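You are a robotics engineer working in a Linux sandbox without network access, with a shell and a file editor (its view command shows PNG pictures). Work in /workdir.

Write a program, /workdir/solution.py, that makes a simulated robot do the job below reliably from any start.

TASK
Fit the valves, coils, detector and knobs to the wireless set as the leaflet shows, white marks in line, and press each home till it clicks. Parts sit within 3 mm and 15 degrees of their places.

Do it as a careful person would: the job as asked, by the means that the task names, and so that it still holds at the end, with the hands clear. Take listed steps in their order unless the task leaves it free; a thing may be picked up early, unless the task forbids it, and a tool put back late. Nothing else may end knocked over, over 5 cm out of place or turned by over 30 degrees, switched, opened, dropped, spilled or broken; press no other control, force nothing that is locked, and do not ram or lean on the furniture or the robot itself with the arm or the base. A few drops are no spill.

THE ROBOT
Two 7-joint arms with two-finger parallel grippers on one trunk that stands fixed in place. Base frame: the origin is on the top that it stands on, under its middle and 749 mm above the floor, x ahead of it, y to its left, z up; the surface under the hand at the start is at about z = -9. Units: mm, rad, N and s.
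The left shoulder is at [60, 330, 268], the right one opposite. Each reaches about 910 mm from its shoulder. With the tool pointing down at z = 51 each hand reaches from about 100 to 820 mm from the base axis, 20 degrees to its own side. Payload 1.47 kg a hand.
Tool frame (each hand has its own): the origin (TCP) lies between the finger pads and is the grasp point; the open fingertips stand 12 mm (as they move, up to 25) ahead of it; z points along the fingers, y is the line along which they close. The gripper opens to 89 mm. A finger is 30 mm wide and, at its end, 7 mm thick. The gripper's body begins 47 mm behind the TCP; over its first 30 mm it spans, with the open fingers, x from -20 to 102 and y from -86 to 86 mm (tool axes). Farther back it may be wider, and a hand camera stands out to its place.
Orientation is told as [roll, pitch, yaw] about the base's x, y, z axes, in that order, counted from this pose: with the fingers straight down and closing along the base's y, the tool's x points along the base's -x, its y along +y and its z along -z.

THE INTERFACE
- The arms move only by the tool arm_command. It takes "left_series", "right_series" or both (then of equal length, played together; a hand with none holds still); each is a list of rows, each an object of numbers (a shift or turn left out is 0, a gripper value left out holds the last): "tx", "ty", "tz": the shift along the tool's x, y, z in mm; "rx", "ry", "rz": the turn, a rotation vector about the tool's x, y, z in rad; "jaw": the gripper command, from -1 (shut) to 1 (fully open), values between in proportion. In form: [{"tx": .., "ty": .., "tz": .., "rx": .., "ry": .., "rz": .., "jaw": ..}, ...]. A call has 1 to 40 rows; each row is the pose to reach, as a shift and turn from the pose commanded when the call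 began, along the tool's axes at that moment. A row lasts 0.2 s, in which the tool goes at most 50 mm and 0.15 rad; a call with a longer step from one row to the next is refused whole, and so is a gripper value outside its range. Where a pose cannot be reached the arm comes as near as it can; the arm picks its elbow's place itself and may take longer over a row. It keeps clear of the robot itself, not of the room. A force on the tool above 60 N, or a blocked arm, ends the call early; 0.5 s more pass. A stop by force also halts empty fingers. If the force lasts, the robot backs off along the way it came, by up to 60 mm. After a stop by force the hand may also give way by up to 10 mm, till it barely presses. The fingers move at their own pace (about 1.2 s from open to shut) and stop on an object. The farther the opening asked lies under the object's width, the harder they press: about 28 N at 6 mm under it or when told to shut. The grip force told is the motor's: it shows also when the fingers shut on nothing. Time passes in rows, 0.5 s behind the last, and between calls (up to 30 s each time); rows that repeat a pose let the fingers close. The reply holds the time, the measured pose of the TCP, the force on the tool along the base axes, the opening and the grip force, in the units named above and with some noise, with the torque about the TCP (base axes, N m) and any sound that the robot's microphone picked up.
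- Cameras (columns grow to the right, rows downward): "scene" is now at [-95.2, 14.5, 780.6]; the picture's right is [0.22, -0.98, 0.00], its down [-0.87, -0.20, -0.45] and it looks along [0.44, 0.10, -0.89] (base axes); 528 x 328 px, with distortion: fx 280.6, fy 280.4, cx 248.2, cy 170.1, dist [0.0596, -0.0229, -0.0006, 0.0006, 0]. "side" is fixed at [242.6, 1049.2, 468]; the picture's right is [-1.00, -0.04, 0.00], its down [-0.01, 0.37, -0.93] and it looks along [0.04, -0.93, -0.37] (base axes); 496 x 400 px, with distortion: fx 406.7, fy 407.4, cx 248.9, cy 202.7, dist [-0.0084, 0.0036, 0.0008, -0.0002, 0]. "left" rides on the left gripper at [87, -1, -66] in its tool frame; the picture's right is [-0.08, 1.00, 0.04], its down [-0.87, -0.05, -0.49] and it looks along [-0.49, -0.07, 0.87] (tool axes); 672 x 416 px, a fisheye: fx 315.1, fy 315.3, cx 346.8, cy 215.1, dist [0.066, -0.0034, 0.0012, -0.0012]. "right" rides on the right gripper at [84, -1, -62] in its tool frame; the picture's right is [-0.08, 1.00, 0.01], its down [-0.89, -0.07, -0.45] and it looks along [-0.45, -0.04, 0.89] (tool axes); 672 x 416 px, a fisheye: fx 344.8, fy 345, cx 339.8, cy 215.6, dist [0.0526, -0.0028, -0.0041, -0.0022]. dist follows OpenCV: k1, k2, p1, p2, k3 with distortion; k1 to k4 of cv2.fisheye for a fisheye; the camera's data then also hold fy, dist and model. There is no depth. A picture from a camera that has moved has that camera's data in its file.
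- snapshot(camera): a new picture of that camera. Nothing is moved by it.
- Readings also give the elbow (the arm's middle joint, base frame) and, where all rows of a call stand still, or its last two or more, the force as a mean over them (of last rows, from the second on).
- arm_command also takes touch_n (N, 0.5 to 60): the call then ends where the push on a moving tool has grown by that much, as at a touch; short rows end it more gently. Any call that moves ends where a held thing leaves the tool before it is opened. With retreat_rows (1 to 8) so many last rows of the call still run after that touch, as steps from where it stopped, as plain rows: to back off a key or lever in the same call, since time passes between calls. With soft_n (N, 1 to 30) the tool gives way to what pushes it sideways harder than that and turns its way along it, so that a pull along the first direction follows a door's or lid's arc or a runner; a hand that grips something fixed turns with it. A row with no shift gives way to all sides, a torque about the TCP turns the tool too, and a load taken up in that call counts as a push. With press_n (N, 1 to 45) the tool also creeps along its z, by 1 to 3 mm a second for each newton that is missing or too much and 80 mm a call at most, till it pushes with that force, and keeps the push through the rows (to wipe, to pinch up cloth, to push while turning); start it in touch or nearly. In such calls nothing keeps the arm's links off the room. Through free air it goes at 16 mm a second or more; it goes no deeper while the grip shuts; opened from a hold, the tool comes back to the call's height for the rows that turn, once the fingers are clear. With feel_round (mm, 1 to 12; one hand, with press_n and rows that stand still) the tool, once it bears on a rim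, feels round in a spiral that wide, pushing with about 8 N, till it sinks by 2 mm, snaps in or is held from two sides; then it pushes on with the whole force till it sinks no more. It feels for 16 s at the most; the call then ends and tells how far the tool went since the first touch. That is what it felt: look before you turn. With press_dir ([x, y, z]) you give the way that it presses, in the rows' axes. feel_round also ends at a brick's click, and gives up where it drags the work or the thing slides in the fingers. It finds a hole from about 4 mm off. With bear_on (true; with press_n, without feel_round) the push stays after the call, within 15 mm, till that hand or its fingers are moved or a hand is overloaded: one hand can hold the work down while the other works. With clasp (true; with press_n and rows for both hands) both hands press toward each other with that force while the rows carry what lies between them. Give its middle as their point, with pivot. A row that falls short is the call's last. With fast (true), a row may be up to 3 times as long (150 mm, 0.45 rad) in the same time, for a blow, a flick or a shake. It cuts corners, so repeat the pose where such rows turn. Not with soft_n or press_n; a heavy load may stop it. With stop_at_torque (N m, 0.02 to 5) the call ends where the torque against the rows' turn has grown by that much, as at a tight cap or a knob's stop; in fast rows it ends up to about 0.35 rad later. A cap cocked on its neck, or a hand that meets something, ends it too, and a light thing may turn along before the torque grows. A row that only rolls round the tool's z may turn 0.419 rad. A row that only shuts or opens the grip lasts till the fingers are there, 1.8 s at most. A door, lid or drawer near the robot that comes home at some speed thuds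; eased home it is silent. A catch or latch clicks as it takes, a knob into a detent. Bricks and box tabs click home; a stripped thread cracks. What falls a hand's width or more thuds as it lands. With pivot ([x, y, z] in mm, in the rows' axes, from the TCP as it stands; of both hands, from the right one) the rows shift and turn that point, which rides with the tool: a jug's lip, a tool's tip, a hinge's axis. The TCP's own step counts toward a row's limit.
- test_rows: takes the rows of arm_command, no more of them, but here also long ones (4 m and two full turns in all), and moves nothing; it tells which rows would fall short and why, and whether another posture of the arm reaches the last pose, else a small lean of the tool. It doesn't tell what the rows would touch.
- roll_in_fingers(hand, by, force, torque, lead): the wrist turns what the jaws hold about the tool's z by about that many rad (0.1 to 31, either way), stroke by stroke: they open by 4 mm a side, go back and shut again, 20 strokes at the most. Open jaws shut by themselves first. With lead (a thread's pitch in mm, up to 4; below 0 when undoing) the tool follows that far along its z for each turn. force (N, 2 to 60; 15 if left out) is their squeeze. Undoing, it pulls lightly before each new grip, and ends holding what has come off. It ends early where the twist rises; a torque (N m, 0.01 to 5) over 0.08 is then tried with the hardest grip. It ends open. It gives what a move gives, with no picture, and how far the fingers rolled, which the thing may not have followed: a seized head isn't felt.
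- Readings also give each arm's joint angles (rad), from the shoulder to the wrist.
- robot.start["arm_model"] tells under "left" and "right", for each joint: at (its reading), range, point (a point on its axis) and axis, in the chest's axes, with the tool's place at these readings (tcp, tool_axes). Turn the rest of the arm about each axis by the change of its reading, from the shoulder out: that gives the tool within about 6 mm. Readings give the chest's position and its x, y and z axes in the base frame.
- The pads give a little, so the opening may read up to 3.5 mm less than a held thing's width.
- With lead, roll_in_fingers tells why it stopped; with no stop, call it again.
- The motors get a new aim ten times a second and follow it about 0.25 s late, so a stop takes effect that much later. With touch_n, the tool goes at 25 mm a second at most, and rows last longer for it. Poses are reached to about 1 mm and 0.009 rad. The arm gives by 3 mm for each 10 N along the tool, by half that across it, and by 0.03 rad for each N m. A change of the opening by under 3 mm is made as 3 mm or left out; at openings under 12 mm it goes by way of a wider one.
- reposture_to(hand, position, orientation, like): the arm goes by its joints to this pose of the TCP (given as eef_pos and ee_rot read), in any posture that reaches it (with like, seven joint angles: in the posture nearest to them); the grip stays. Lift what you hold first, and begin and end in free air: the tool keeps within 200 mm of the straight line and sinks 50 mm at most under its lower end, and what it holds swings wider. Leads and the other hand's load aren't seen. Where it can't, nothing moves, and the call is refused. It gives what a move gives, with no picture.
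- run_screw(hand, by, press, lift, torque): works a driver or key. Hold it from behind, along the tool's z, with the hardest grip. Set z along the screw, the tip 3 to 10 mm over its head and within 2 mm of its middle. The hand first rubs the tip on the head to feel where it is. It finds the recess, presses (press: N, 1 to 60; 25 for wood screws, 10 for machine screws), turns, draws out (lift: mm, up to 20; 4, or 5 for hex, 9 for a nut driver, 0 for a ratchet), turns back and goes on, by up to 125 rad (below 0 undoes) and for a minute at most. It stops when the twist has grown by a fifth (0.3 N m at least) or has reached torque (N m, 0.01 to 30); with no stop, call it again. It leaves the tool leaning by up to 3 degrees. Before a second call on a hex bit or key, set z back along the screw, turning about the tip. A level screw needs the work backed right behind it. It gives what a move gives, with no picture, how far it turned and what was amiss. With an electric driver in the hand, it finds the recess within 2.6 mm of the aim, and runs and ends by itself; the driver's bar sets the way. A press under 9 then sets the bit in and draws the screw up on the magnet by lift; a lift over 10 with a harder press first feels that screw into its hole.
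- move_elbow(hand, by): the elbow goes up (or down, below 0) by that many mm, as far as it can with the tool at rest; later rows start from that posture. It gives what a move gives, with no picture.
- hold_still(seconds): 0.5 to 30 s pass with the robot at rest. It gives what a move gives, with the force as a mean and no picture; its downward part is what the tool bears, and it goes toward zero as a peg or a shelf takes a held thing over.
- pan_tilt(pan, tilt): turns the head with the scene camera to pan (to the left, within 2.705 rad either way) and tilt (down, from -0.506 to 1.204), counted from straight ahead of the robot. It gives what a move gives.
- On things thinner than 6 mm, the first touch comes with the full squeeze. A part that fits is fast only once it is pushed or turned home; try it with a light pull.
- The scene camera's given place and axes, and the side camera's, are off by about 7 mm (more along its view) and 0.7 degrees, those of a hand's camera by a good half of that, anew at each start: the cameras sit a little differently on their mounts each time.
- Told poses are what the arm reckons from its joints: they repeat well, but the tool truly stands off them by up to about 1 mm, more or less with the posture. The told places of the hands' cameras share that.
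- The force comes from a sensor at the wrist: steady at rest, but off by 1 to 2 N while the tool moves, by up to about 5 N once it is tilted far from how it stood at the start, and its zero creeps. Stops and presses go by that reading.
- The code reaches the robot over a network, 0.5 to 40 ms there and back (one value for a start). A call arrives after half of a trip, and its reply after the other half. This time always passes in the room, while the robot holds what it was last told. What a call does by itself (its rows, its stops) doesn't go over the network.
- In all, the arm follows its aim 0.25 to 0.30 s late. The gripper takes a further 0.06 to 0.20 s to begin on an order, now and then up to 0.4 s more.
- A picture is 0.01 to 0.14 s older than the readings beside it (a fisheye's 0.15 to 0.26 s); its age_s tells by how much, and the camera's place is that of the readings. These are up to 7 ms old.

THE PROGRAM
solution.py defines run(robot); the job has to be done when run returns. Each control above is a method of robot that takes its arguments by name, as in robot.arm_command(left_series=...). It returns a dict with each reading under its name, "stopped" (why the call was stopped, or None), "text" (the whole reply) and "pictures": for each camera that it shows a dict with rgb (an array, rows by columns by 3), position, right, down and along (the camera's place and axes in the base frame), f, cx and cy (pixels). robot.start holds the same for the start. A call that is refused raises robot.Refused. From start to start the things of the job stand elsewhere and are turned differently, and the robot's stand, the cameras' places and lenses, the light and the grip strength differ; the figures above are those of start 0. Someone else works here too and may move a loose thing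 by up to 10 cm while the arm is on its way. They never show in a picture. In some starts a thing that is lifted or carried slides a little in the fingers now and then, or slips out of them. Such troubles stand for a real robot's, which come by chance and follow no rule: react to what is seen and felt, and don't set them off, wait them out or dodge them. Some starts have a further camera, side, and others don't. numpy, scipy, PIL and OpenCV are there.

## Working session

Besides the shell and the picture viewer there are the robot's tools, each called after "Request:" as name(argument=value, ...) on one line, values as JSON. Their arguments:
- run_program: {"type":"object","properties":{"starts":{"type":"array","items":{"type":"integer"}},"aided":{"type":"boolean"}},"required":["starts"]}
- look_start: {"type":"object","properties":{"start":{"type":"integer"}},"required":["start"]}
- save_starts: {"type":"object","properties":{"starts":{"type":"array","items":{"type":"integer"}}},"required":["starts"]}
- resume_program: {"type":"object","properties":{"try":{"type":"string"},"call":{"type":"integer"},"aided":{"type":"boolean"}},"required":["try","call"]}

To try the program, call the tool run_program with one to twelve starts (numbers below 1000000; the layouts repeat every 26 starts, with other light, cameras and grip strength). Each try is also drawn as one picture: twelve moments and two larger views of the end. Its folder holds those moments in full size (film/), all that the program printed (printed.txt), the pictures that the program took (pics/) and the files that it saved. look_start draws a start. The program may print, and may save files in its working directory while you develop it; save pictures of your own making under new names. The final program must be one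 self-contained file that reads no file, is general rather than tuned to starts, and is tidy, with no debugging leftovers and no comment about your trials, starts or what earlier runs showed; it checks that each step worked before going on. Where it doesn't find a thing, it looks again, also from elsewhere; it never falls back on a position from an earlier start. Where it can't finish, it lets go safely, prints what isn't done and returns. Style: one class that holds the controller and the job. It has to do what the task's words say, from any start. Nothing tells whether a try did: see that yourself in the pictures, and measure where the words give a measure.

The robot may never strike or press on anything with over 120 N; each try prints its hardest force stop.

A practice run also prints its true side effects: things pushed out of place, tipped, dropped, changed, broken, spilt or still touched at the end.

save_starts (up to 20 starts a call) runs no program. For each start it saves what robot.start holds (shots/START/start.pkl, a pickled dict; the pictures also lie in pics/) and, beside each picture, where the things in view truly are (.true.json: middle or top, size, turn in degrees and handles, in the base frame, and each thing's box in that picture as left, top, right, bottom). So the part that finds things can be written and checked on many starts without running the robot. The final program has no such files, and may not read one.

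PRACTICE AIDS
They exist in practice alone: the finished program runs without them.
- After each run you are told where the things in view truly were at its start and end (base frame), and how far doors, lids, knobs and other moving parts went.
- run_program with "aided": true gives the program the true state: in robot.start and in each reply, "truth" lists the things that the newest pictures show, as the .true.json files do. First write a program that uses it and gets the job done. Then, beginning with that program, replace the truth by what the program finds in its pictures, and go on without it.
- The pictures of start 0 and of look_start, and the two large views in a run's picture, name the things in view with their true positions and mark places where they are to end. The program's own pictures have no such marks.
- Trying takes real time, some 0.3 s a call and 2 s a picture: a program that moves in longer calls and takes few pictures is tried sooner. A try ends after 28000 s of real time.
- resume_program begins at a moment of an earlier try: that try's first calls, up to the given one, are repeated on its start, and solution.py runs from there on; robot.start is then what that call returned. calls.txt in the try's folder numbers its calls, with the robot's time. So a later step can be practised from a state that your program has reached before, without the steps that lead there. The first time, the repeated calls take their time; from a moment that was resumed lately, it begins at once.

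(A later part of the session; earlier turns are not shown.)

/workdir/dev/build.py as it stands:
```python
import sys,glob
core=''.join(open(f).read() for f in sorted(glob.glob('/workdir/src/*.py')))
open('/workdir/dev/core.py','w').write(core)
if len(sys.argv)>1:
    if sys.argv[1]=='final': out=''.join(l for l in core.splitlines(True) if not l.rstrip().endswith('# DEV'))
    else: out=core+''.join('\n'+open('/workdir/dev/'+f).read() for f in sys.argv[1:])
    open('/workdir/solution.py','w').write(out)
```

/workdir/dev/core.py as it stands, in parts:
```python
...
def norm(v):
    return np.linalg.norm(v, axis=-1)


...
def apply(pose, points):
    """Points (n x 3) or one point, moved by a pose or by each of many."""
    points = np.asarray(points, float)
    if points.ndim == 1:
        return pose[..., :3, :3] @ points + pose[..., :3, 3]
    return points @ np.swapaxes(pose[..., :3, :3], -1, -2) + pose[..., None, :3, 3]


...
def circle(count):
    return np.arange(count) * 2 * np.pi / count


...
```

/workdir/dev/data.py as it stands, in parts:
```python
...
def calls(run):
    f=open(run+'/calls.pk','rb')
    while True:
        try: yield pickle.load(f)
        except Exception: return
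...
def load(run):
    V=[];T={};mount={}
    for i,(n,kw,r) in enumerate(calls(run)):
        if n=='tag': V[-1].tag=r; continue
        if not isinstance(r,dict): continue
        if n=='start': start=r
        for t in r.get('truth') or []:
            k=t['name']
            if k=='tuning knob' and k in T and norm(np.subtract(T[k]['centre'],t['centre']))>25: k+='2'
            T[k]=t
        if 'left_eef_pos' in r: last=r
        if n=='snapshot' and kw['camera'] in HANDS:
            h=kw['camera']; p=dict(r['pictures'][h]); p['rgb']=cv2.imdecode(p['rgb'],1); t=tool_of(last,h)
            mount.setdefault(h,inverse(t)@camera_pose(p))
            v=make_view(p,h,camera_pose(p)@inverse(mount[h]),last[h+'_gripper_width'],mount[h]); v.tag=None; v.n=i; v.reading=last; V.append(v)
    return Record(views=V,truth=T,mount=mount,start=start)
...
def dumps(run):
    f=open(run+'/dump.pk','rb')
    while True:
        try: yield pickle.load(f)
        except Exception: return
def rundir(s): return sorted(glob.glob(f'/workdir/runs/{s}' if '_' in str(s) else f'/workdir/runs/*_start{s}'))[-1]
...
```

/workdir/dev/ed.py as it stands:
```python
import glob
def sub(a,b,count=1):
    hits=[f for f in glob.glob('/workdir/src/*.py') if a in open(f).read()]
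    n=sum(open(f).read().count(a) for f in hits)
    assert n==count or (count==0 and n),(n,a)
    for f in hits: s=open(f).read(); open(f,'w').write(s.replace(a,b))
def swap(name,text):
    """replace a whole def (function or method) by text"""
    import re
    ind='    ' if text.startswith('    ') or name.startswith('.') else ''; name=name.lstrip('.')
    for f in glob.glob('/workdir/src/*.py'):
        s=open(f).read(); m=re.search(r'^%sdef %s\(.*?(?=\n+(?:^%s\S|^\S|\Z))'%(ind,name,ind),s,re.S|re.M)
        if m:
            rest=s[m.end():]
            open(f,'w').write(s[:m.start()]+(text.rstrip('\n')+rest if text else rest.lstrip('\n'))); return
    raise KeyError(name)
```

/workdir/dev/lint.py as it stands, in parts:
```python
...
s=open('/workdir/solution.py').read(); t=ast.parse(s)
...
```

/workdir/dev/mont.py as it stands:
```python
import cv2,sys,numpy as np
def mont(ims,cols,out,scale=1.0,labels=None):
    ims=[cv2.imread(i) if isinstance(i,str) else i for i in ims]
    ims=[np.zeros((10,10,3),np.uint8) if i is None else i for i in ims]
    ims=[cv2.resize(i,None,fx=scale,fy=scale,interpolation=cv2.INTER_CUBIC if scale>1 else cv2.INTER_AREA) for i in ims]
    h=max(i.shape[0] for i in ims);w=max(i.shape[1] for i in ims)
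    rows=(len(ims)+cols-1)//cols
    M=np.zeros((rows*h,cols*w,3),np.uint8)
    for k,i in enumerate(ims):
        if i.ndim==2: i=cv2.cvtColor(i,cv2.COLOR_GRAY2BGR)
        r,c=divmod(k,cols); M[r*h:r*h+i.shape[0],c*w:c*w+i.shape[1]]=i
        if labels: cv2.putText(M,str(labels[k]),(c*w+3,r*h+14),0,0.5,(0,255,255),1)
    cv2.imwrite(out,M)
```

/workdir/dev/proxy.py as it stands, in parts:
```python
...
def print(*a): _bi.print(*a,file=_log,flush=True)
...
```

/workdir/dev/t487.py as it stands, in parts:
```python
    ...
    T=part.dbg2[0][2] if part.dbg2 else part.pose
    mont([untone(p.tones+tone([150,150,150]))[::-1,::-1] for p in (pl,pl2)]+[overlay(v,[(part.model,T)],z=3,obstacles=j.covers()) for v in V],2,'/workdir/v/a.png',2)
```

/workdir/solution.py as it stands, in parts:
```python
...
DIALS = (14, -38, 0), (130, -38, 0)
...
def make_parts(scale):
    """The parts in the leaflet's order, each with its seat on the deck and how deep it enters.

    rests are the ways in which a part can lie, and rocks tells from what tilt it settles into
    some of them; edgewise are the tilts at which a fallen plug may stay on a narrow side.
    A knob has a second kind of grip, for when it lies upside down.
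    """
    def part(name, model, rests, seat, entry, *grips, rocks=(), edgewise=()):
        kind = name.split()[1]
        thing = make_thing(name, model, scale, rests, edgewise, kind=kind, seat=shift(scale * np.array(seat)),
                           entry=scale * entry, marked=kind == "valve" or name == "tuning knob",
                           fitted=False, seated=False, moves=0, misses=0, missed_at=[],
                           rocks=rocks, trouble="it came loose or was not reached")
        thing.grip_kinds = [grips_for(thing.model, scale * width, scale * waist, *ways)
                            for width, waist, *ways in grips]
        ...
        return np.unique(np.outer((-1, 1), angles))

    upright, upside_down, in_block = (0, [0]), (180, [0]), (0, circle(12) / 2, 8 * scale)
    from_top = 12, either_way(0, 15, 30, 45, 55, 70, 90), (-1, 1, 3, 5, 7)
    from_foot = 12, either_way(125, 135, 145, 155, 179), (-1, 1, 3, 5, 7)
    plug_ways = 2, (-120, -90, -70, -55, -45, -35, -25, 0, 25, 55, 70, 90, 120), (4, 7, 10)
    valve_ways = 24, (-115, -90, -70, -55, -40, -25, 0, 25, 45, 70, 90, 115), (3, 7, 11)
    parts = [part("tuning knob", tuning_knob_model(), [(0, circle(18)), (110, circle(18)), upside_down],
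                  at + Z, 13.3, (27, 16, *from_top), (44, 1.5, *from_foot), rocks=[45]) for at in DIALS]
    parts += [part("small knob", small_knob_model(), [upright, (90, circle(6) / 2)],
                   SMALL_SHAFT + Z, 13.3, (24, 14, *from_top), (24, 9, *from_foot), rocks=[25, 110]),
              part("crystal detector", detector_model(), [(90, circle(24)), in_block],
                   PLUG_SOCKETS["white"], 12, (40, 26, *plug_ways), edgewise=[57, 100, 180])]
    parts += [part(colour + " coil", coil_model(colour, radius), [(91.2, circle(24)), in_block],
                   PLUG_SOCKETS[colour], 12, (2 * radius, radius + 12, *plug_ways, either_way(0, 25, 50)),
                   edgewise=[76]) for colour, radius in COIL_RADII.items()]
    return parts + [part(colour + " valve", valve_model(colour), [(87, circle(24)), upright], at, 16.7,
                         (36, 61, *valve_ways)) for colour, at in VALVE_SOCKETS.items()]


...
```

```bash
cd /workdir/runs; awk '/^spot tuning/{p=1} /^spot small/{exit} p' 040_start500/log.txt | grep -v "look l\|look r\|snap " | cut -c1-190
```

```text
spot tuning knob [(np.float64(0.72), 0, np.float64(1.0)), (np.float64(0.47), 0, np.float64(1.0)), (np.float64(0.29), 7, np.float64(-0.34))]
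located OFF [ 0.15  0.65 -0.52] yaw 1.6 tilt 0
mark 0.0 0.7369931827885914
PLAN tuning knob left True 0.1 (0, 0.0) [553.37 312.59 -10.35] [271.15 -85.6   61.44]
  #95 next_step/take/set_jaw l t167.0 p[559.7, 268.8, 119.6] F[0.2, 0.0, 0.2] w37.2 g0.1   cpu 5.4
  #96 rise/move/follow l t168.1 p[558.8, 269.2, 199.2] F[0.5, 0.2, 0.2] w37.2 g0.1  
  #97 travel/<genexpr>/swing l t171.7 p[553.5, 312.7, 119.7] F[0.2, -0.3, 0.4] w37.2 g0.1  
  #98 travel/move/follow l t172.7 p[553.2, 312.8, 79.4] F[-0.3, -0.2, 0.4] w37.2 g0.1  
confirm 0.8193009321285164 (np.float64(0.4188635400136708), np.float64(0.008583334805010478))
  both 0.8493572041216749 (np.float64(0.1962881446729741), np.float64(0.0007858577275293344)) low -0.23337196396062154 [-0.01 -0.    1.  ] OFF [-0.15  0.38 -0.52] yaw 1.1 tilt 0
  #101 take/move/follow l t174.9 p[552.5, 312.6, 59.6] F[0.0, -0.3, 0.2] w37.2 g0.0  
  #102 take/move/follow l t176.8 p[552.5, 312.0, 24.5] F[0.1, -0.3, 0.4] w37.2 g0.2 {'touch_n': 7} 
  #103 next_step/take/set_jaw l t178.4 p[552.4, 312.0, 24.2] F[0.0, -0.2, 0.4] w29.6 g26.3  
  #104 rise/move/follow l t180.0 p[552.2, 312.2, 79.7] F[0.2, -0.2, -0.1] w29.6 g26.5  
in hand 0.8832452989774039  1.1332452989774038
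grip [-0.23 -0.32 -0.23] [ 0.  0. -0.] OFF [-0.54 -0.25 54.96] yaw 1.1 tilt 0
GOAL tuning knob True 0.1 [271.15 -85.6   61.44]
  #107 travel/<genexpr>/swing l t183.8 p[272.3, -85.3, 164.9] F[0.2, 0.1, -0.1] w29.2 g25.6  
in hand 0.7662951005171753  1.0162951005171754
grip [-0.22  0.05 -0.21] [-0.  0.  0.] OFF [-102.9  -366.44  140.81] yaw 42.8 tilt 0
deck 0.8120970834220775 [-1.07 -0.47 -0.01] 
  #110 insert/move/follow l t188.2 p[269.1, -86.6, 121.0] F[-0.3, 0.1, 0.0] w29.2 g24.8 {'touch_n': 7} 
in hand 0.8468859845030421  1.096885984503042
grip [-0.01 -0.04 -0.01] [-0.  0.  0.] OFF [-105.59 -367.96   96.99] yaw 42.8 tilt 0
deck 0.7789424232782145 [ 0.43 -0.08  0.01] 
  #113 line_up/move/follow l t190.7 p[270.1, -86.2, 113.7] F[-0.3, 0.2, 0.0] w29.2 g25.4  
  #114 line_up/move/follow l t191.6 p[270.9, -86.0, 113.5] F[-0.2, -0.1, -0.3] w29.2 g24.8  
  #115 feel_in/move/follow l t193.6 p[270.8, -86.2, 103.9] F[-0.6, 0.2, -0.1] w29.2 g25.5 {'touch_n': 5} 
probe [0. 0.] 5.7
  #116 press/move/follow l t194.8 p[270.6, -85.8, 102.9] F[-0.2, 0.1, -0.1] w29.2 g25.5  
  #117 press/move/follow l t195.9 p[270.5, -85.7, 100.7] F[-0.1, -0.2, -0.1] w29.2 g25.9  
  #118 press/move/follow l t197.1 p[270.6, -85.8, 99.7] F[0.2, -0.2, -0.1] w29.2 g25.1  
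  #119 press/move/follow l t198.3 p[270.8, -85.6, 97.4] F[-2.4, 1.0, 0.4] w29.2 g25.5  
  #120 press/move/follow l t199.4 p[270.7, -85.8, 97.4] F[-2.0, 3.4, 3.1] w29.2 g25.1  
  #121 press/move/follow l t200.6 p[270.7, -85.7, 97.3] F[-2.3, 3.0, 4.4] w29.2 g25.4  
  #122 press/move/follow l t201.8 p[270.6, -85.7, 97.2] F[-3.6, 5.3, 8.6] w29.2 g25.4  
  #123 press/move/follow l t202.9 p[270.6, -85.6, 97.1] F[-2.3, 3.7, 8.8] w29.2 g25.5  
  #124 press/move/follow l t204.1 p[270.6, -85.6, 97.1] F[-3.1, 3.9, 12.3] w29.2 g25.9  
  #125 press/move/follow l t205.3 p[270.6, -85.6, 97.0] F[-2.1, 4.2, 13.7] w29.2 g25.9  
  #126 press/move/follow l t206.4 p[270.6, -85.6, 97.0] F[-2.3, 3.1, 15.0] w29.2 g24.9  
  #127 press/move/follow l t207.6 p[270.6, -85.6, 97.0] F[-3.2, 5.0, 19.0] w29.2 g25.4  
  #128 press/move/follow l t208.8 p[270.5, -85.5, 97.0] F[-1.9, 3.2, 19.7] w29.2 g25.4  
  #129 press/move/follow l t209.9 p[270.5, -85.5, 96.9] F[-2.9, 5.3, 23.7] w29.2 g25.6  
  #130 press/move/follow l t211.1 p[270.4, -85.5, 96.9] F[-1.4, 3.3, 24.4] w29.2 g26.2  
  #131 press/move/follow l t212.3 p[270.4, -85.5, 96.5] F[-2.6, 5.2, 28.4] w29.2 g25.5  
  #132 press/move/follow l t213.4 p[270.4, -85.5, 96.2] F[-2.9, 4.2, 29.3] w29.2 g25.5  
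  #133 press/move/follow l t214.6 p[270.4, -85.2, 91.8] F[0.1, -0.5, 22.5] w28.8 g25.0  heard: snap
PRESS tuning knob [ 0.42 -0.72 22.51] -3.735124398306752
  #134 press/move/follow l t216.2 p[270.4, -85.2, 91.9] F[-0.4, 0.3, 0.5] w28.8 g25.0  
  #135 insert/let_go/set_jaw l t217.6 p[270.7, -85.2, 91.9] F[0.3, 0.0, 0.1] w38.0 g0.1  
  #136 rise/move/follow l t219.1 p[270.8, -84.6, 146.8] F[0.0, -0.2, 0.2] w38.0 g0.0  
  #137 travel/<genexpr>/swing l t220.6 p[382.2, 228.1, 155.2] F[-0.3, 0.2, 0.5] w38.0 g0.0  
  #138 travel/move/follow l t221.6 p[382.6, 226.0, 115.1] F[0.6, -0.2, 0.7] w38.0 g0.0  
  #141 travel/<genexpr>/swing l t224.3 p[446.0, 318.0, 97.8] F[0.4, 0.0, -0.2] w38.0 g0.1  
spot tuning knob [(np.float64(0.6), 0, np.float64(1.0)), (np.float64(0.41), 0, np.float64(1.0)), (np.float64(0.22), 6, np.float64(-0.34))]
located OFF [-0.21 -0.31 -0.59] yaw -0.3 tilt 0
mark 0.0 0.7035533281467246
PLAN tuning knob right True 0.1 (0, 0.0) [374.89 280.61 -10.42] [262.97  36.46  61.44]
  #144 next_step/take/set_jaw r t233.2 p[107.8, -720.0, 402.2] F[0.2, -0.3, 0.5] w37.6 g0.1   cpu 6.1
  #145 <genexpr>/swing/swing l t235.7 p[377.8, 600.2, 249.4] F[0.3, 0.0, 0.2] w38.0 g0.0  
  #146 travel/<genexpr>/swing l t238.0 p[107.7, 720.3, 402.5] F[0.2, 0.0, 0.1] w38.0 g0.0  
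  #147 rise/move/follow r t239.3 p[108.1, -719.7, 482.5] F[0.7, -0.7, 0.6] w37.6 g0.2  
  #148 <genexpr>/swing/swing r t242.7 p[381.0, -588.5, 442.8] F[0.6, -0.7, 0.2] w37.6 g0.1  
  #149 travel/<genexpr>/swing r t245.2 p[484.8, -291.1, 400.5] F[0.4, -0.6, 0.3] w37.6 g0.0  
  #150 <genexpr>/swing/swing r t247.1 p[541.3, -9.7, 335.0] F[0.6, -0.4, 0.4] w37.6 g0.0  
  #151 travel/<genexpr>/swing r t249.1 p[374.3, 281.0, 199.7] F[0.6, -0.2, 0.4] w37.6 g0.1  
  #152 travel/move/follow r t251.0 p[375.3, 279.7, 79.1] F[0.5, -0.5, 0.9] w37.6 g0.2  
confirm 0.823144513108776 (np.float64(1.6947664848255952), np.float64(0.06481971078470108))
  both 0.5771485578374929 (np.float64(1.5672796874480153), np.float64(0.06820450482343735)) low 0.015595177858871878 [-0.  0.  1.] OFF [ 0.2   1.34 -0.59] yaw -4.0 tilt 0
  #155 take/move/follow r t253.3 p[375.8, 282.9, 59.9] F[0.8, -0.4, 0.2] w37.6 g0.0  
  #156 take/move/follow r t255.4 p[375.3, 282.8, 24.5] F[0.4, -0.5, 0.1] w37.6 g0.0 {'touch_n': 7} 
  #157 next_step/take/set_jaw r t256.8 p[375.3, 282.8, 24.3] F[0.5, -0.4, 0.2] w29.2 g23.7  
  #158 rise/move/follow r t259.1 p[375.2, 283.6, 79.4] F[0.9, -0.2, -0.4] w29.2 g23.4  
in hand 0.9021884030630725  1.1521884030630725
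grip [-0.22  0.24 -0.25] [-0.  0.  0.] OFF [-0.01  1.22 -0.3 ] yaw -3.9 tilt 0
GOAL tuning knob True 0.1 [262.97  36.46  61.44]
  #161 travel/<genexpr>/swing r t262.5 p[262.7, 36.2, 165.1] F[0.6, -0.8, 0.2] w29.2 g22.9  
in hand 0.8701102256575449  1.120110225657545
grip [-0.07  0.14 -0.09] [-0.  0.  0.] OFF [-0.72  0.97 -0.71] yaw -4.4 tilt 0
deck 0.7817096270948699 [-0.04  1.2   0.01] 
  #164 insert/move/follow r t266.1 p[262.8, 37.5, 121.8] F[0.7, -0.6, -0.1] w29.2 g23.2 {'touch_n': 7} 
in hand 0.7872713248680234  1.0372713248680234
grip [-0.   -0.05  0.  ] [-0.  0.  0.] OFF [-0.24  1.27 -0.48] yaw -4.4 tilt 0
deck 0.7064459325180266 [-0.43 -0.07  0.01] 
  #167 line_up/move/follow r t268.7 p[261.8, 38.2, 114.2] F[0.8, -0.4, -0.1] w29.2 g23.4  
  #168 feel_in/move/follow r t270.7 p[262.5, 38.2, 103.8] F[0.7, -0.4, 0.0] w29.2 g23.0 {'touch_n': 5} 
probe [0. 0.] 6.1
  #169 press/move/follow r t271.9 p[262.4, 38.2, 102.4] F[0.4, -0.1, 0.0] w29.2 g23.0  
  #170 press/move/follow r t273.0 p[262.5, 38.1, 100.5] F[0.5, -0.6, 0.2] w29.2 g23.7  
  #171 press/move/follow r t274.2 p[262.4, 38.5, 99.4] F[0.5, -0.4, -0.1] w29.2 g23.1  
  #172 press/move/follow r t275.4 p[262.4, 38.4, 98.2] F[0.5, -0.5, 0.0] w29.2 g23.0  
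  #173 press/move/follow r t276.5 p[262.7, 38.6, 97.3] F[-0.3, -1.7, 3.1] w29.2 g22.9  
  #174 press/move/follow r t277.7 p[262.6, 38.7, 97.3] F[-0.9, -2.1, 5.0] w29.2 g22.8  
  #175 press/move/follow r t278.9 p[262.6, 38.7, 97.2] F[-1.7, -2.4, 8.5] w29.2 g22.5  
  #176 press/move/follow r t280.0 p[262.5, 38.8, 97.2] F[-0.3, -3.2, 10.1] w29.2 g23.4  
  #177 press/move/follow r t281.2 p[262.5, 38.8, 97.1] F[-1.0, -3.3, 13.6] w29.2 g23.4  
  #178 press/move/follow r t282.4 p[262.5, 38.8, 97.1] F[-1.6, -4.3, 16.0] w29.2 g23.6  
  #179 press/move/follow r t283.5 p[262.5, 38.7, 97.0] F[-2.1, -4.3, 19.4] w29.2 g23.4  
  #180 press/move/follow r t284.7 p[262.3, 38.5, 96.1] F[-2.8, -4.8, 20.2] w29.2 g22.7  heard: snap
PRESS tuning knob [-3.35 -4.24 20.4 ] 0.256972476557479
  #181 press/move/follow r t285.9 p[262.3, 38.5, 96.1] F[0.6, -0.5, 0.3] w29.2 g23.1  
  #182 insert/let_go/set_jaw r t287.0 p[262.3, 38.5, 96.1] F[0.5, -0.4, 0.5] w38.0 g0.0  
  #183 rise/move/follow r t288.6 p[262.6, 38.7, 150.8] F[1.1, -0.2, 0.2] w38.0 g0.0  
  #184 travel/<genexpr>/swing r t290.8 p[166.2, 121.8, 131.0] F[0.9, -0.3, 0.3] w38.0 g0.1  
  #187 rise/move/follow r t294.1 p[165.8, 122.4, 211.4] F[0.8, -0.4, 0.4] w38.0 g0.1  
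  #188 travel/<genexpr>/swing r t296.3 p[417.7, -274.7, 285.7] F[0.6, -0.3, 0.2] w38.0 g0.1  
  #189 travel/<genexpr>/swing r t298.9 p[229.2, 174.5, 163.5] F[0.8, -0.9, 0.1] w38.0 g0.1  
  #190 travel/move/follow r t300.7 p[227.0, 176.3, 123.6] F[0.6, -0.3, 0.0] w38.0 g0.1  
spot crystal detector [(np.float64(0.73), 1, np.float64(0.0)), (np.float64(0.49), 1, np.float64(0.0)), (np.float64(0.06), 89, np.float64(1.0))]
spot purple coil [(np.float64(0.5), 2, np.float64(-0.02)), (np.float64(0.2), 18, np.float64(-0.02)), (np.float64(0.11), 19, np.float64(-0.02))]
```

```bash
cd /workdir/dev; cat > tmp.py <<'E'
from data import *
for run,hi in (('040_start500',230),('026_start392',200),('027_start419',240),('037_start477',170)):
  print(run)
  for i,(nm,kw,r) in enumerate(calls(rundir(run))):
    if i>hi: break
    if isinstance(r,dict) and 'left_eef_pos' in r: last=r
    if nm=='snapshot' and i>85:
        T=[(t['centre'],t['yaw'],t['tilt']) for t in r.get('truth') or [] if t['name']=='tuning knob' and t['centre'][2]>30]
        if T: print(' ',i,last['time_s'],T)
E
OMP_NUM_THREADS=1 python3 tmp.py
```

```text
040_start500
  106 181.0 [([553.0, 312.0, 58.0], 122.0, 0)]
  109 184.8 [([272.0, -86.0, 144.0], 84.0, 1)]
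  112 189.2 [([269.0, -87.0, 100.0], 84.0, 1)]
  140 222.6 [([270.0, -86.0, 75.0], 82.0, 0)]
  143 225.3 [([270.0, -86.0, 75.0], 82.0, 0)]
  154 252.0 [([270.0, -86.0, 75.0], 82.0, 0)]
  160 260.1 [([270.0, -86.0, 75.0], 82.0, 0), ([375.0, 282.0, 58.0], 51.0, 0)]
  163 263.5 [([270.0, -86.0, 75.0], 82.0, 0), ([263.0, 36.0, 144.0], 98.0, 0)]
  166 267.1 [([270.0, -86.0, 75.0], 82.0, 0), ([263.0, 36.0, 101.0], 98.0, 0)]
  186 291.8 [([270.0, -86.0, 75.0], 82.0, 0), ([263.0, 37.0, 75.0], 98.0, 0)]
  192 301.7 [([270.0, -86.0, 75.0], 82.0, 0), ([263.0, 37.0, 75.0], 98.0, 0)]
  198 319.0 [([270.0, -86.0, 75.0], 82.0, 0), ([263.0, 37.0, 75.0], 98.0, 0)]
  204 326.2 [([270.0, -86.0, 75.0], 82.0, 0), ([263.0, 37.0, 75.0], 98.0, 0)]
  209 333.0 [([270.0, -86.0, 75.0], 82.0, 0), ([263.0, 37.0, 75.0], 98.0, 0)]
  212 337.0 [([270.0, -86.0, 75.0], 82.0, 0), ([263.0, 37.0, 75.0], 98.0, 0)]
026_start392
  98 166.6 [([282.0, 513.0, 65.0], 51.0, 0)]
  102 171.3 [([263.0, 154.0, 141.0], -80.0, 0)]
  105 175.5 [([263.0, 154.0, 98.0], -80.0, 0)]
  132 209.1 [([263.0, 154.0, 74.0], -80.0, 0)]
  135 211.5 [([263.0, 154.0, 74.0], -80.0, 0)]
  139 220.8 [([263.0, 154.0, 74.0], -80.0, 0)]
  148 232.9 [([263.0, 154.0, 74.0], -80.0, 0)]
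  151 235.5 [([263.0, 154.0, 74.0], -80.0, 0)]
  155 246.7 [([263.0, 154.0, 74.0], -80.0, 0)]
  161 253.8 [([63.0, 545.0, 64.0], -107.0, 0), ([263.0, 154.0, 74.0], -80.0, 0)]
  166 261.7 [([282.0, 45.0, 142.0], -70.0, 0), ([263.0, 154.0, 74.0], -80.0, 0)]
  169 265.9 [([282.0, 46.0, 98.0], -70.0, 0), ([263.0, 154.0, 74.0], -80.0, 0)]
027_start419
  114 194.3 [([226.0, 351.0, 66.0], 177.0, 0)]
  120 205.1 [([263.0, -33.0, 142.0], -79.0, 7)]
  123 209.2 [([263.0, -33.0, 99.0], -78.0, 7)]
  149 240.2 [([263.0, -34.0, 76.0], -79.0, 0)]
  156 250.5 [([263.0, -34.0, 76.0], -79.0, 0)]
  170 287.4 [([263.0, -34.0, 76.0], -79.0, 0)]
  176 294.4 [([63.0, 83.0, 67.0], 99.0, 0), ([263.0, -34.0, 76.0], -79.0, 0)]
  189 323.1 [([282.0, -143.0, 143.0], -87.0, 0), ([263.0, -34.0, 76.0], -79.0, 0)]
  192 327.2 [([281.0, -143.0, 100.0], -87.0, 1), ([263.0, -34.0, 76.0], -79.0, 0)]
  229 371.5 [([281.0, -140.0, 144.0], -88.0, 12), ([263.0, -34.0, 76.0], -79.0, 0)]
  232 375.5 [([281.0, -141.0, 100.0], -88.0, 12), ([263.0, -34.0, 76.0], -79.0, 0)]
037_start477
  100 170.1 [([519.0, 375.0, 66.0], 72.0, 0)]
  104 175.3 [([274.0, 119.0, 141.0], -90.0, 0)]
  107 178.9 [([274.0, 119.0, 98.0], -91.0, 0)]
  134 212.3 [([275.0, 119.0, 74.0], -91.0, 0)]
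  137 214.9 [([275.0, 119.0, 74.0], -91.0, 0)]
  142 226.4 [([275.0, 119.0, 74.0], -91.0, 0)]
  148 233.4 [([166.0, 487.0, 66.0], 147.0, 0), ([275.0, 119.0, 74.0], -91.0, 0)]
  153 241.6 [([272.0, 10.0, 143.0], -86.0, 0), ([275.0, 119.0, 74.0], -91.0, 0)]
  156 245.7 [([272.0, 11.0, 99.0], -86.0, 1), ([275.0, 119.0, 74.0], -91.0, 0)]
```

```bash
cd /workdir/dev; cat > tmp.py <<'E'
from data import *
def f(run):
    G={d[1]:d for d in dumps(run) if d[0]=='grip' and (d[5]=='tuning knob' or 'valve' in d[5])}; o=[]
    if not G: return o
    for i,(nm,kw,r) in enumerate(calls(run)):
        if isinstance(r,dict) and 'left_eef_pos' in r: last=r
        if i in G:
            _,n,h,tool,cam,name,was,pose,deck,scale=G[i]
            if pose[2,2]<.98: continue
            m=apply(pose,(12 if name=='tuning knob' else 41)*Z)
            T=[t for t in r.get('truth') or [] if t['name']==name and norm(m-t['centre'])<15]
            if not T or T[0]['tilt']>4: continue
            a=(np.degrees(np.arctan2(tool[1,1],tool[0,1]))-T[0]['yaw'])%360
            o.append((run[-12:],n,name,a,last[h+'_gripper_width']/scale))
    return o
R=sorted(glob.glob('/workdir/runs/02[34678]_*')+glob.glob('/workdir/runs/03[467]_*')+glob.glob('/workdir/runs/040_*'))
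with Pool(2) as p: A=sum(p.map(f,R),[])
im=np.full((700,1000,3),255,np.uint8)
for k,kind in enumerate(('knob','valve')):
    y0=175+350*k; cv2.line(im,(50,y0),(950,y0),(0,0,0))
    for x in range(0,91,15): cv2.putText(im,str(x),(45+10*x,y0+165),0,.5,(0,0,0)); cv2.line(im,(50+10*x,y0-150),(50+10*x,y0+150),(220,220,220))
    for a,b in zip(A,A[1:]):
        if a[0]==b[0] and a[2]==b[2] and kind in a[2] and 3<=b[1]-a[1]<16:
            d=(b[3]-a[3]+180)%360-180
            cv2.circle(im,(int(50+10*((a[3]+5)%90-5)),int(y0-12*d)),2,(200,0,0),-1)
cv2.imwrite('/workdir/v/a.png',im)
E
OMP_NUM_THREADS=1 python3 tmp.py
```

```text
(no output)
```

View /workdir/v/a.png

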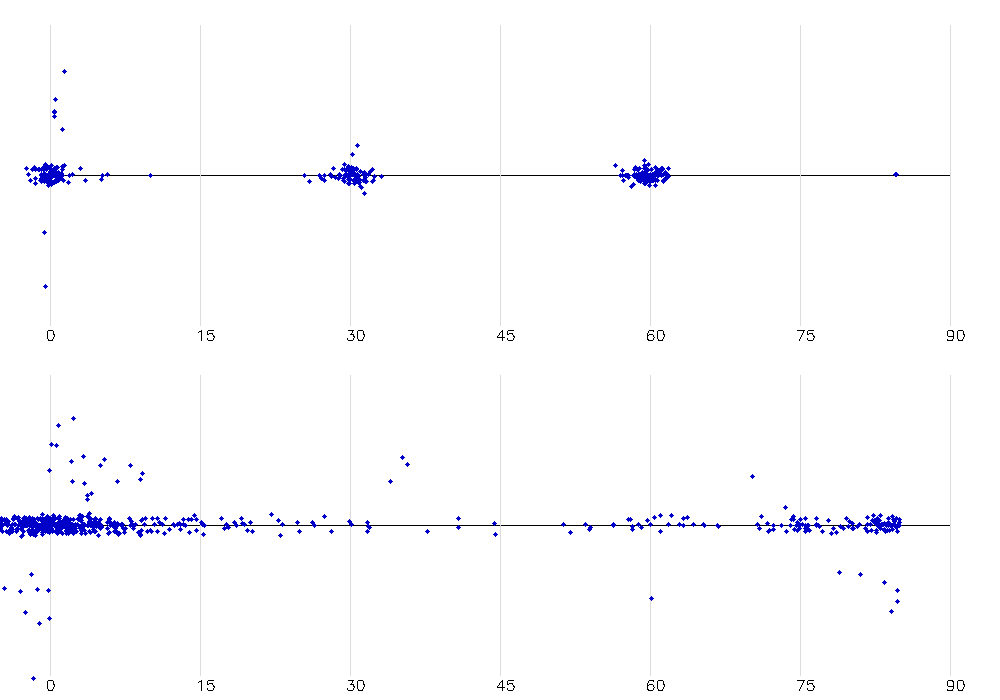

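```bash
cd /workdir/dev; cat > tmp.py <<'E'
from ed import *
sub('''rocks=[45]) for at in DIALS]
''','''rocks=[45]) for at in DIALS]
    for knob in parts:
        knob.grips.cost += abs(knob.grips.poses[:, :2, 1]).max(1) > 0.99
''')
sub('''    A knob has a second kind of grip, for when it lies upside down.
''','''    A knob has a second kind of grip, for when it lies upside down; a tuning knob is better
    not held square to its mark, where it can roll between the pads.
''')
E
python3 tmp.py; python3 build.py final; python3 lint.py; awk 'length>112{print FILENAME": "FNR": "length}' ../solution.py; cd ..; python3 -c "
import solution as s,numpy as np
P=s.make_parts(1.0); g=P[0].grips; print(len(g.cost),np.unique(g.cost.reshape(12,-1).min(1),return_counts=True),g.cost.reshape(12,-1).min(1),P[1].grips.cost.max(),P[2].grips.cost.max())"; rm -rf __pycache__; cp solution.py bak/final5.py; rm -rf bak/s5; cp -r src bak/s5; grep -c DEV solution.py
```

```text
unused def __init__
unused globals {'run'}
fit_part undefined {'trouble'}
run undefined {'trouble'}
attrs never read set() {None}
1764 (array([0., 1.]), array([8, 4])) [1. 0. 0. 1. 0. 0. 1. 0. 0. 1. 0. 0.] 3.32 2.32
0
```

Request:
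run_program(starts=[503,504,505,506,507,508,509,510,511,512])

```text
start 503: the program ran to its end; ended at 1437 s after 890 calls; force stops 0; side effects: none; picture: runs/041_start503/film.png
truly, at the start (base frame, mm): wireless set middle [311.0, 131.0, 38.0], turned -92.0 degrees; green valve middle [348.0, -302.0, 15.0], turned 180.0 degrees; red valve middle [435.0, -91.0, 15.0], turned -176.0 degrees; blue valve middle [149.0, -95.0, 15.0], turned 72.0 degrees; yellow valve middle [146.0, 15.0, 15.0], turned 148.0 degrees; orange coil middle [334.0, 519.0, 8.0], turned -109.0 degrees; purple coil middle [570.0, 451.0, 8.0], turned 86.0 degrees; crystal detector middle [194.0, 361.0, 8.0], turned 84.0 degrees; tuning knob middle [166.0, 488.0, 11.0], turned 147.0 degrees; small knob middle [428.0, 214.0, 11.0], turned -6.0 degrees; tuning knob middle [519.0, 375.0, 11.0], turned 72.0 degrees; leaflet middle [608.0, 18.0, 136.0], turned -98.0 degrees; valve block middle [321.0, -156.0, 5.0], turned -92.0 degrees; coil block middle [347.0, 389.0, 9.0], turned -89.0 degrees
truly, at the end (base frame, mm): wireless set middle [311.0, 131.0, 38.0], turned -92.0 degrees; green valve middle [350.0, 67.0, 101.0], turned -91.0 degrees; red valve middle [354.0, 182.0, 101.0], turned -91.0 degrees; blue valve middle [348.0, 9.0, 101.0], turned -90.0 degrees; yellow valve middle [352.0, 125.0, 101.0], turned -93.0 degrees; orange coil middle [356.0, 247.0, 102.0], turned -92.0 degrees; purple coil middle [281.0, 249.0, 96.0], turned -92.0 degrees; crystal detector middle [279.0, 185.0, 84.0], turned 88.0 degrees; tuning knob middle [272.0, 11.0, 74.0], turned -93.0 degrees; small knob middle [273.0, 65.0, 74.0], turned -5.0 degrees; tuning knob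 middle [275.0, 119.0, 74.0], turned -92.0 degrees

start 504: the program ran to its end; ended at 1323 s after 790 calls; force stops 0; side effects: none; picture: runs/041_start504/film.png
truly, at the start (base frame, mm): wireless set middle [518.0, -201.0, 37.0], turned -134.0 degrees; green valve middle [878.0, 93.0, 11.0], turned 108.0 degrees; red valve middle [769.0, -184.0, 11.0], turned 110.0 degrees; blue valve middle [917.0, -239.0, 11.0], turned -145.0 degrees; yellow valve middle [696.0, 76.0, 11.0], turned -165.0 degrees; orange coil middle [546.0, 104.0, 3.0], turned 85.0 degrees; purple coil middle [235.0, -162.0, 3.0], turned 35.0 degrees; crystal detector middle [213.0, -52.0, 3.0], turned 170.0 degrees; tuning knob middle [132.0, -227.0, 6.0], turned 58.0 degrees; small knob middle [165.0, 163.0, 6.0], turned 7.0 degrees; tuning knob middle [154.0, 73.0, 6.0], turned -21.0 degrees; coil block middle [309.0, 4.0, 4.0], turned -4.0 degrees; leaflet middle [668.0, 259.0, 128.0], turned -2.0 degrees
truly, at the end (base frame, mm): wireless set middle [518.0, -201.0, 37.0], turned -134.0 degrees; green valve middle [501.0, -285.0, 108.0], turned -135.0 degrees; red valve middle [592.0, -190.0, 108.0], turned -134.0 degrees; blue valve middle [456.0, -331.0, 108.0], turned -134.0 degrees; yellow valve middle [547.0, -237.0, 108.0], turned -133.0 degrees; orange coil middle [643.0, -138.0, 109.0], turned 46.0 degrees; purple coil middle [582.0, -80.0, 102.0], turned 46.0 degrees; crystal detector middle [532.0, -132.0, 89.0], turned 46.0 degrees; tuning knob middle [394.0, -271.0, 78.0], turned -134.0 degrees; small knob middle [436.0, -227.0, 78.0], turned -33.0 degrees; tuning knob middle [479.0, -183.0, 78.0], turned -134.0 degrees

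start 505: the program ran to its end; ended at 1246 s after 819 calls; force stops 0; side effects: none; picture: runs/041_start505/film.png
truly, at the start (base frame, mm): wireless set middle [528.0, 36.0, 37.0], turned -107.0 degrees; green valve middle [373.0, -184.0, 14.0], turned 47.0 degrees; red valve middle [239.0, 104.0, 14.0], turned 63.0 degrees; blue valve middle [128.0, -143.0, 14.0], turned -6.0 degrees; yellow valve middle [244.0, -184.0, 14.0], turned 135.0 degrees; orange coil middle [555.0, -249.0, 7.0], turned 179.0 degrees; purple coil middle [673.0, -74.0, 7.0], turned -93.0 degrees; crystal detector middle [900.0, -369.0, 7.0], turned -44.0 degrees; tuning knob middle [749.0, -338.0, 10.0], turned -23.0 degrees; small knob middle [814.0, 69.0, 10.0], turned 99.0 degrees; tuning knob middle [764.0, -443.0, 10.0], turned 43.0 degrees; leaflet middle [407.0, -412.0, 134.0], turned 173.0 degrees; valve block middle [213.0, -45.0, 4.0], turned 123.0 degrees; coil block middle [730.0, -197.0, 8.0], turned 164.0 degrees
truly, at the end (base frame, mm): wireless set middle [528.0, 36.0, 37.0], turned -107.0 degrees; green valve middle [549.0, -37.0, 100.0], turned -106.0 degrees; red valve middle [582.0, 75.0, 101.0], turned -106.0 degrees; blue valve middle [532.0, -93.0, 100.0], turned -105.0 degrees; yellow valve middle [566.0, 19.0, 100.0], turned -106.0 degrees; orange coil middle [601.0, 136.0, 101.0], turned 73.0 degrees; purple coil middle [529.0, 158.0, 96.0], turned 73.0 degrees; crystal detector middle [511.0, 96.0, 84.0], turned 73.0 degrees; tuning knob middle [490.0, 34.0, 74.0], turned -107.0 degrees; small knob middle [474.0, -19.0, 74.0], turned 171.0 degrees; tuning knob middle [458.0, -71.0, 74.0], turned -107.0 degrees

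start 506: the program ran to its end; ended at 1272 s after 793 calls; force stops 0; side effects: none; picture: runs/041_start506/film.png
truly, at the start (base frame, mm): wireless set middle [266.0, -113.0, 34.0], turned -95.0 degrees; green valve middle [377.0, -336.0, 10.0], turned -149.0 degrees; red valve middle [386.0, -175.0, 10.0], turned 147.0 degrees; blue valve middle [70.0, -155.0, 10.0], turned -44.0 degrees; yellow valve middle [347.0, -546.0, 10.0], turned -86.0 degrees; orange coil middle [546.0, 185.0, 3.0], turned 72.0 degrees; purple coil middle [411.0, 22.0, 3.0], turned -4.0 degrees; crystal detector middle [397.0, -79.0, 3.0], turned -32.0 degrees; tuning knob middle [132.0, 198.0, 6.0], turned 174.0 degrees; small knob middle [53.0, 218.0, 6.0], turned 41.0 degrees; tuning knob middle [374.0, 375.0, 6.0], turned -68.0 degrees; leaflet middle [583.0, -164.0, 122.0], turned -105.0 degrees; coil block middle [321.0, 144.0, 4.0], turned -118.0 degrees; valve block middle [258.0, -393.0, 0.0], turned -94.0 degrees
truly, at the end (base frame, mm): wireless set middle [267.0, -113.0, 34.0], turned -96.0 degrees; green valve middle [302.0, -181.0, 97.0], turned -96.0 degrees; red valve middle [313.0, -64.0, 97.0], turned -95.0 degrees; blue valve middle [295.0, -238.0, 98.0], turned -94.0 degrees; yellow valve middle [307.0, -123.0, 97.0], turned -95.0 degrees; orange coil middle [319.0, 1.0, 98.0], turned -96.0 degrees; purple coil middle [244.0, 8.0, 92.0], turned -96.0 degrees; crystal detector middle [238.0, -57.0, 81.0], turned -96.0 degrees; tuning knob middle [230.0, -122.0, 70.0], turned -96.0 degrees; small knob middle [224.0, -177.0, 70.0], turned 123.0 degrees; tuning knob middle [219.0, -231.0, 70.0], turned -96.0 degrees

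start 507: the program ran to its end; ended at 1175 s after 751 calls; force stops 0; side effects: none; picture: runs/041_start507/film.png
truly, at the start (base frame, mm): wireless set middle [321.0, -77.0, 38.0], turned -105.0 degrees; green valve middle [462.0, -78.0, 12.0], turned 160.0 degrees; red valve middle [47.0, -150.0, 12.0], turned -17.0 degrees; blue valve middle [163.0, -425.0, 12.0], turned -159.0 degrees; yellow valve middle [388.0, -357.0, 12.0], turned 114.0 degrees; orange coil middle [586.0, 193.0, 4.0], turned -173.0 degrees; purple coil middle [314.0, 446.0, 4.0], turned 165.0 degrees; crystal detector middle [139.0, 201.0, 4.0], turned 176.0 degrees; tuning knob middle [510.0, 166.0, 7.0], turned 31.0 degrees; small knob middle [249.0, 221.0, 7.0], turned -7.0 degrees; tuning knob middle [446.0, 289.0, 7.0], turned 177.0 degrees; leaflet middle [597.0, -122.0, 122.0], turned -102.0 degrees; coil block middle [387.0, 195.0, 5.0], turned -107.0 degrees; valve block middle [257.0, -383.0, 1.0], turned -82.0 degrees
truly, at the end (base frame, mm): wireless set middle [321.0, -77.0, 38.0], turned -105.0 degrees; green valve middle [346.0, -156.0, 107.0], turned -106.0 degrees; red valve middle [380.0, -32.0, 107.0], turned -105.0 degrees; blue valve middle [330.0, -219.0, 107.0], turned -106.0 degrees; yellow valve middle [364.0, -94.0, 107.0], turned -104.0 degrees; orange coil middle [398.0, 37.0, 108.0], turned -104.0 degrees; purple coil middle [318.0, 59.0, 102.0], turned 75.0 degrees; crystal detector middle [300.0, -11.0, 89.0], turned 75.0 degrees; tuning knob middle [279.0, -81.0, 78.0], turned -104.0 degrees; small knob middle [264.0, -139.0, 78.0], turned -14.0 degrees; tuning knob middle [248.0, -197.0, 78.0], turned -105.0 degrees

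start 508: the program ran to its end; ended at 1194 s after 786 calls; force stops 0; side effects: none; picture: runs/041_start508/film.png
truly, at the start (base frame, mm): wireless set middle [307.0, 75.0, 39.0], turned 79.0 degrees; green valve middle [458.0, -77.0, 13.0], turned -14.0 degrees; red valve middle [414.0, -183.0, 13.0], turned -106.0 degrees; blue valve middle [287.0, -362.0, 13.0], turned -175.0 degrees; yellow valve middle [106.0, -102.0, 13.0], turned 140.0 degrees; orange coil middle [419.0, 470.0, 5.0], turned 30.0 degrees; purple coil middle [494.0, 221.0, 5.0], turned 103.0 degrees; crystal detector middle [272.0, 385.0, 6.0], turned 52.0 degrees; tuning knob middle [195.0, 430.0, 9.0], turned 3.0 degrees; small knob middle [92.0, 166.0, 9.0], turned 138.0 degrees; tuning knob middle [571.0, 411.0, 9.0], turned -174.0 degrees; leaflet middle [628.0, 1.0, 137.0], turned -104.0 degrees; coil block middle [406.0, 314.0, 7.0], turned -95.0 degrees; valve block middle [258.0, -210.0, 3.0], turned -86.0 degrees
truly, at the end (base frame, mm): wireless set middle [307.0, 75.0, 39.0], turned 79.0 degrees; green valve middle [277.0, 151.0, 107.0], turned 79.0 degrees; red valve middle [254.0, 27.0, 107.0], turned 80.0 degrees; blue valve middle [288.0, 213.0, 107.0], turned 78.0 degrees; yellow valve middle [265.0, 89.0, 107.0], turned 79.0 degrees; orange coil middle [240.0, -42.0, 108.0], turned -101.0 degrees; purple coil middle [319.0, -57.0, 102.0], turned 79.0 degrees; crystal detector middle [332.0, 12.0, 89.0], turned -101.0 degrees; tuning knob middle [370.0, 197.0, 78.0], turned 82.0 degrees; small knob middle [359.0, 140.0, 78.0], turned 111.0 degrees; tuning knob middle [348.0, 82.0, 78.0], turned 79.0 degrees

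start 509: the program ran to its end; ended at 1063 s after 726 calls; force stops 0; side effects: none; picture: runs/041_start509/film.png
truly, at the start (base frame, mm): wireless set middle [331.0, 19.0, 40.0], turned -84.0 degrees; green valve middle [160.0, -102.0, 15.0], turned 77.0 degrees; red valve middle [485.0, -10.0, 15.0], turned -23.0 degrees; blue valve middle [261.0, -255.0, 15.0], turned 42.0 degrees; yellow valve middle [167.0, -276.0, 15.0], turned -156.0 degrees; orange coil middle [295.0, 455.0, 7.0], turned 86.0 degrees; purple coil middle [450.0, 463.0, 7.0], turned -145.0 degrees; crystal detector middle [171.0, -10.0, 8.0], turned -100.0 degrees; tuning knob middle [70.0, 70.0, 11.0], turned 122.0 degrees; small knob middle [452.0, 308.0, 11.0], turned 143.0 degrees; tuning knob middle [96.0, 218.0, 11.0], turned 151.0 degrees; leaflet middle [646.0, 35.0, 138.0], turned -81.0 degrees; coil block middle [337.0, 292.0, 9.0], turned -92.0 degrees; valve block middle [385.0, -262.0, 5.0], turned 95.0 degrees
truly, at the end (base frame, mm): wireless set middle [331.0, 19.0, 40.0], turned -84.0 degrees; green valve middle [382.0, -43.0, 107.0], turned -83.0 degrees; red valve middle [369.0, 80.0, 106.0], turned -85.0 degrees; blue valve middle [389.0, -104.0, 106.0], turned -83.0 degrees; yellow valve middle [375.0, 18.0, 106.0], turned -83.0 degrees; orange coil middle [361.0, 148.0, 107.0], turned -83.0 degrees; purple coil middle [282.0, 139.0, 101.0], turned -83.0 degrees; crystal detector middle [290.0, 71.0, 89.0], turned 97.0 degrees; tuning knob middle [295.0, 1.0, 78.0], turned -84.0 degrees; small knob middle [302.0, -56.0, 78.0], turned 63.0 degrees; tuning knob middle [308.0, -113.0, 78.0], turned -84.0 degrees

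start 510: the program ran to its end; ended at 1128 s after 741 calls; force stops 0; side effects: none; picture: runs/041_start510/film.png
truly, at the start (base frame, mm): 
truly, at the end (base frame, mm): wireless set middle [318.0, 98.0, 33.0], turned -95.0 degrees; green valve middle [355.0, 27.0, 100.0], turned -95.0 degrees; red valve middle [367.0, 150.0, 100.0], turned -95.0 degrees; blue valve middle [350.0, -35.0, 100.0], turned -96.0 degrees; yellow valve middle [360.0, 88.0, 100.0], turned -95.0 degrees; orange coil middle [373.0, 218.0, 101.0], turned -95.0 degrees; purple coil middle [294.0, 225.0, 95.0], turned -95.0 degrees; crystal detector middle [287.0, 157.0, 82.0], turned -95.0 degrees; tuning knob middle [268.0, -27.0, 72.0], turned -95.0 degrees; small knob middle [274.0, 30.0, 72.0], turned 139.0 degrees; tuning knob middle [279.0, 88.0, 72.0], turned -95.0 degrees

start 511: the program ran to its end; ended at 1558 s after 970 calls; force stops 0; side effects: none; picture: runs/041_start511/film.png
truly, at the start (base frame, mm): wireless set middle [332.0, -179.0, 40.0], turned -51.0 degrees; green valve middle [611.0, -298.0, 14.0], turned 126.0 degrees; red valve middle [412.0, -560.0, 14.0], turned 19.0 degrees; blue valve middle [299.0, -434.0, 14.0], turned -139.0 degrees; yellow valve middle [560.0, -522.0, 14.0], turned 155.0 degrees; orange coil middle [122.0, -40.0, 5.0], turned -117.0 degrees; purple coil middle [45.0, 107.0, 5.0], turned -76.0 degrees; crystal detector middle [94.0, -189.0, 6.0], turned -82.0 degrees; tuning knob middle [134.0, 213.0, 9.0], turned -25.0 degrees; small knob middle [429.0, -97.0, 9.0], turned 58.0 degrees; tuning knob middle [249.0, 215.0, 9.0], turned -43.0 degrees; leaflet middle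 [568.0, 26.0, 138.0], turned -48.0 degrees; valve block middle [502.0, -388.0, 2.0], turned -52.0 degrees; coil block middle [188.0, 60.0, 7.0], turned -46.0 degrees
truly, at the end (base frame, mm): wireless set middle [332.0, -179.0, 40.0], turned -51.0 degrees; green valve middle [413.0, -206.0, 111.0], turned -52.0 degrees; red valve middle [331.0, -104.0, 111.0], turned -52.0 degrees; blue valve middle [454.0, -257.0, 111.0], turned -53.0 degrees; yellow valve middle [372.0, -155.0, 111.0], turned -52.0 degrees; orange coil middle [286.0, -47.0, 112.0], turned 128.0 degrees; purple coil middle [219.0, -100.0, 106.0], turned -51.0 degrees; crystal detector middle [265.0, -157.0, 92.0], turned -51.0 degrees; tuning knob middle [387.0, -312.0, 81.0], turned -51.0 degrees; small knob middle [348.0, -264.0, 81.0], turned 10.0 degrees; tuning knob middle [310.0, -216.0, 81.0], turned -52.0 degrees

start 512: the program ran to its end; ended at 1112 s after 713 calls; force stops 0; side effects: none; picture: runs/041_start512/film.png
truly, at the start (base frame, mm): wireless set middle [307.0, 5.0, 40.0], turned 79.0 degrees; green valve middle [314.0, -368.0, 20.0], turned -87.0 degrees; red valve middle [142.0, -186.0, 15.0], turned 90.0 degrees; blue valve middle [473.0, -180.0, 14.0], turned -119.0 degrees; yellow valve middle [496.0, -293.0, 14.0], turned 42.0 degrees; orange coil middle [430.0, 416.0, 6.0], turned -176.0 degrees; purple coil middle [496.0, -16.0, 7.0], turned 47.0 degrees; crystal detector middle [231.0, 282.0, 7.0], turned -78.0 degrees; tuning knob middle [572.0, 346.0, 10.0], turned -110.0 degrees; small knob middle [535.0, 231.0, 10.0], turned -29.0 degrees; tuning knob middle [303.0, 500.0, 10.0], turned 23.0 degrees; coil block middle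 [418.0, 260.0, 8.0], turned -84.0 degrees; valve block middle [333.0, -276.0, 4.0], turned -104.0 degrees; leaflet middle [674.0, -43.0, 125.0], turned -91.0 degrees
truly, at the end (base frame, mm): wireless set middle [307.0, 5.0, 40.0], turned 79.0 degrees; green valve middle [276.0, 82.0, 108.0], turned 78.0 degrees; red valve middle [252.0, -42.0, 108.0], turned 78.0 degrees; blue valve middle [289.0, 143.0, 108.0], turned 78.0 degrees; yellow valve middle [265.0, 19.0, 108.0], turned 78.0 degrees; orange coil middle [239.0, -111.0, 109.0], turned 79.0 degrees; purple coil middle [319.0, -126.0, 103.0], turned -101.0 degrees; crystal detector middle [332.0, -58.0, 90.0], turned 79.0 degrees; tuning knob middle [370.0, 127.0, 79.0], turned 80.0 degrees; small knob middle [359.0, 70.0, 79.0], turned -38.0 degrees; tuning knob middle [348.0, 12.0, 79.0], turned 81.0 degrees
```

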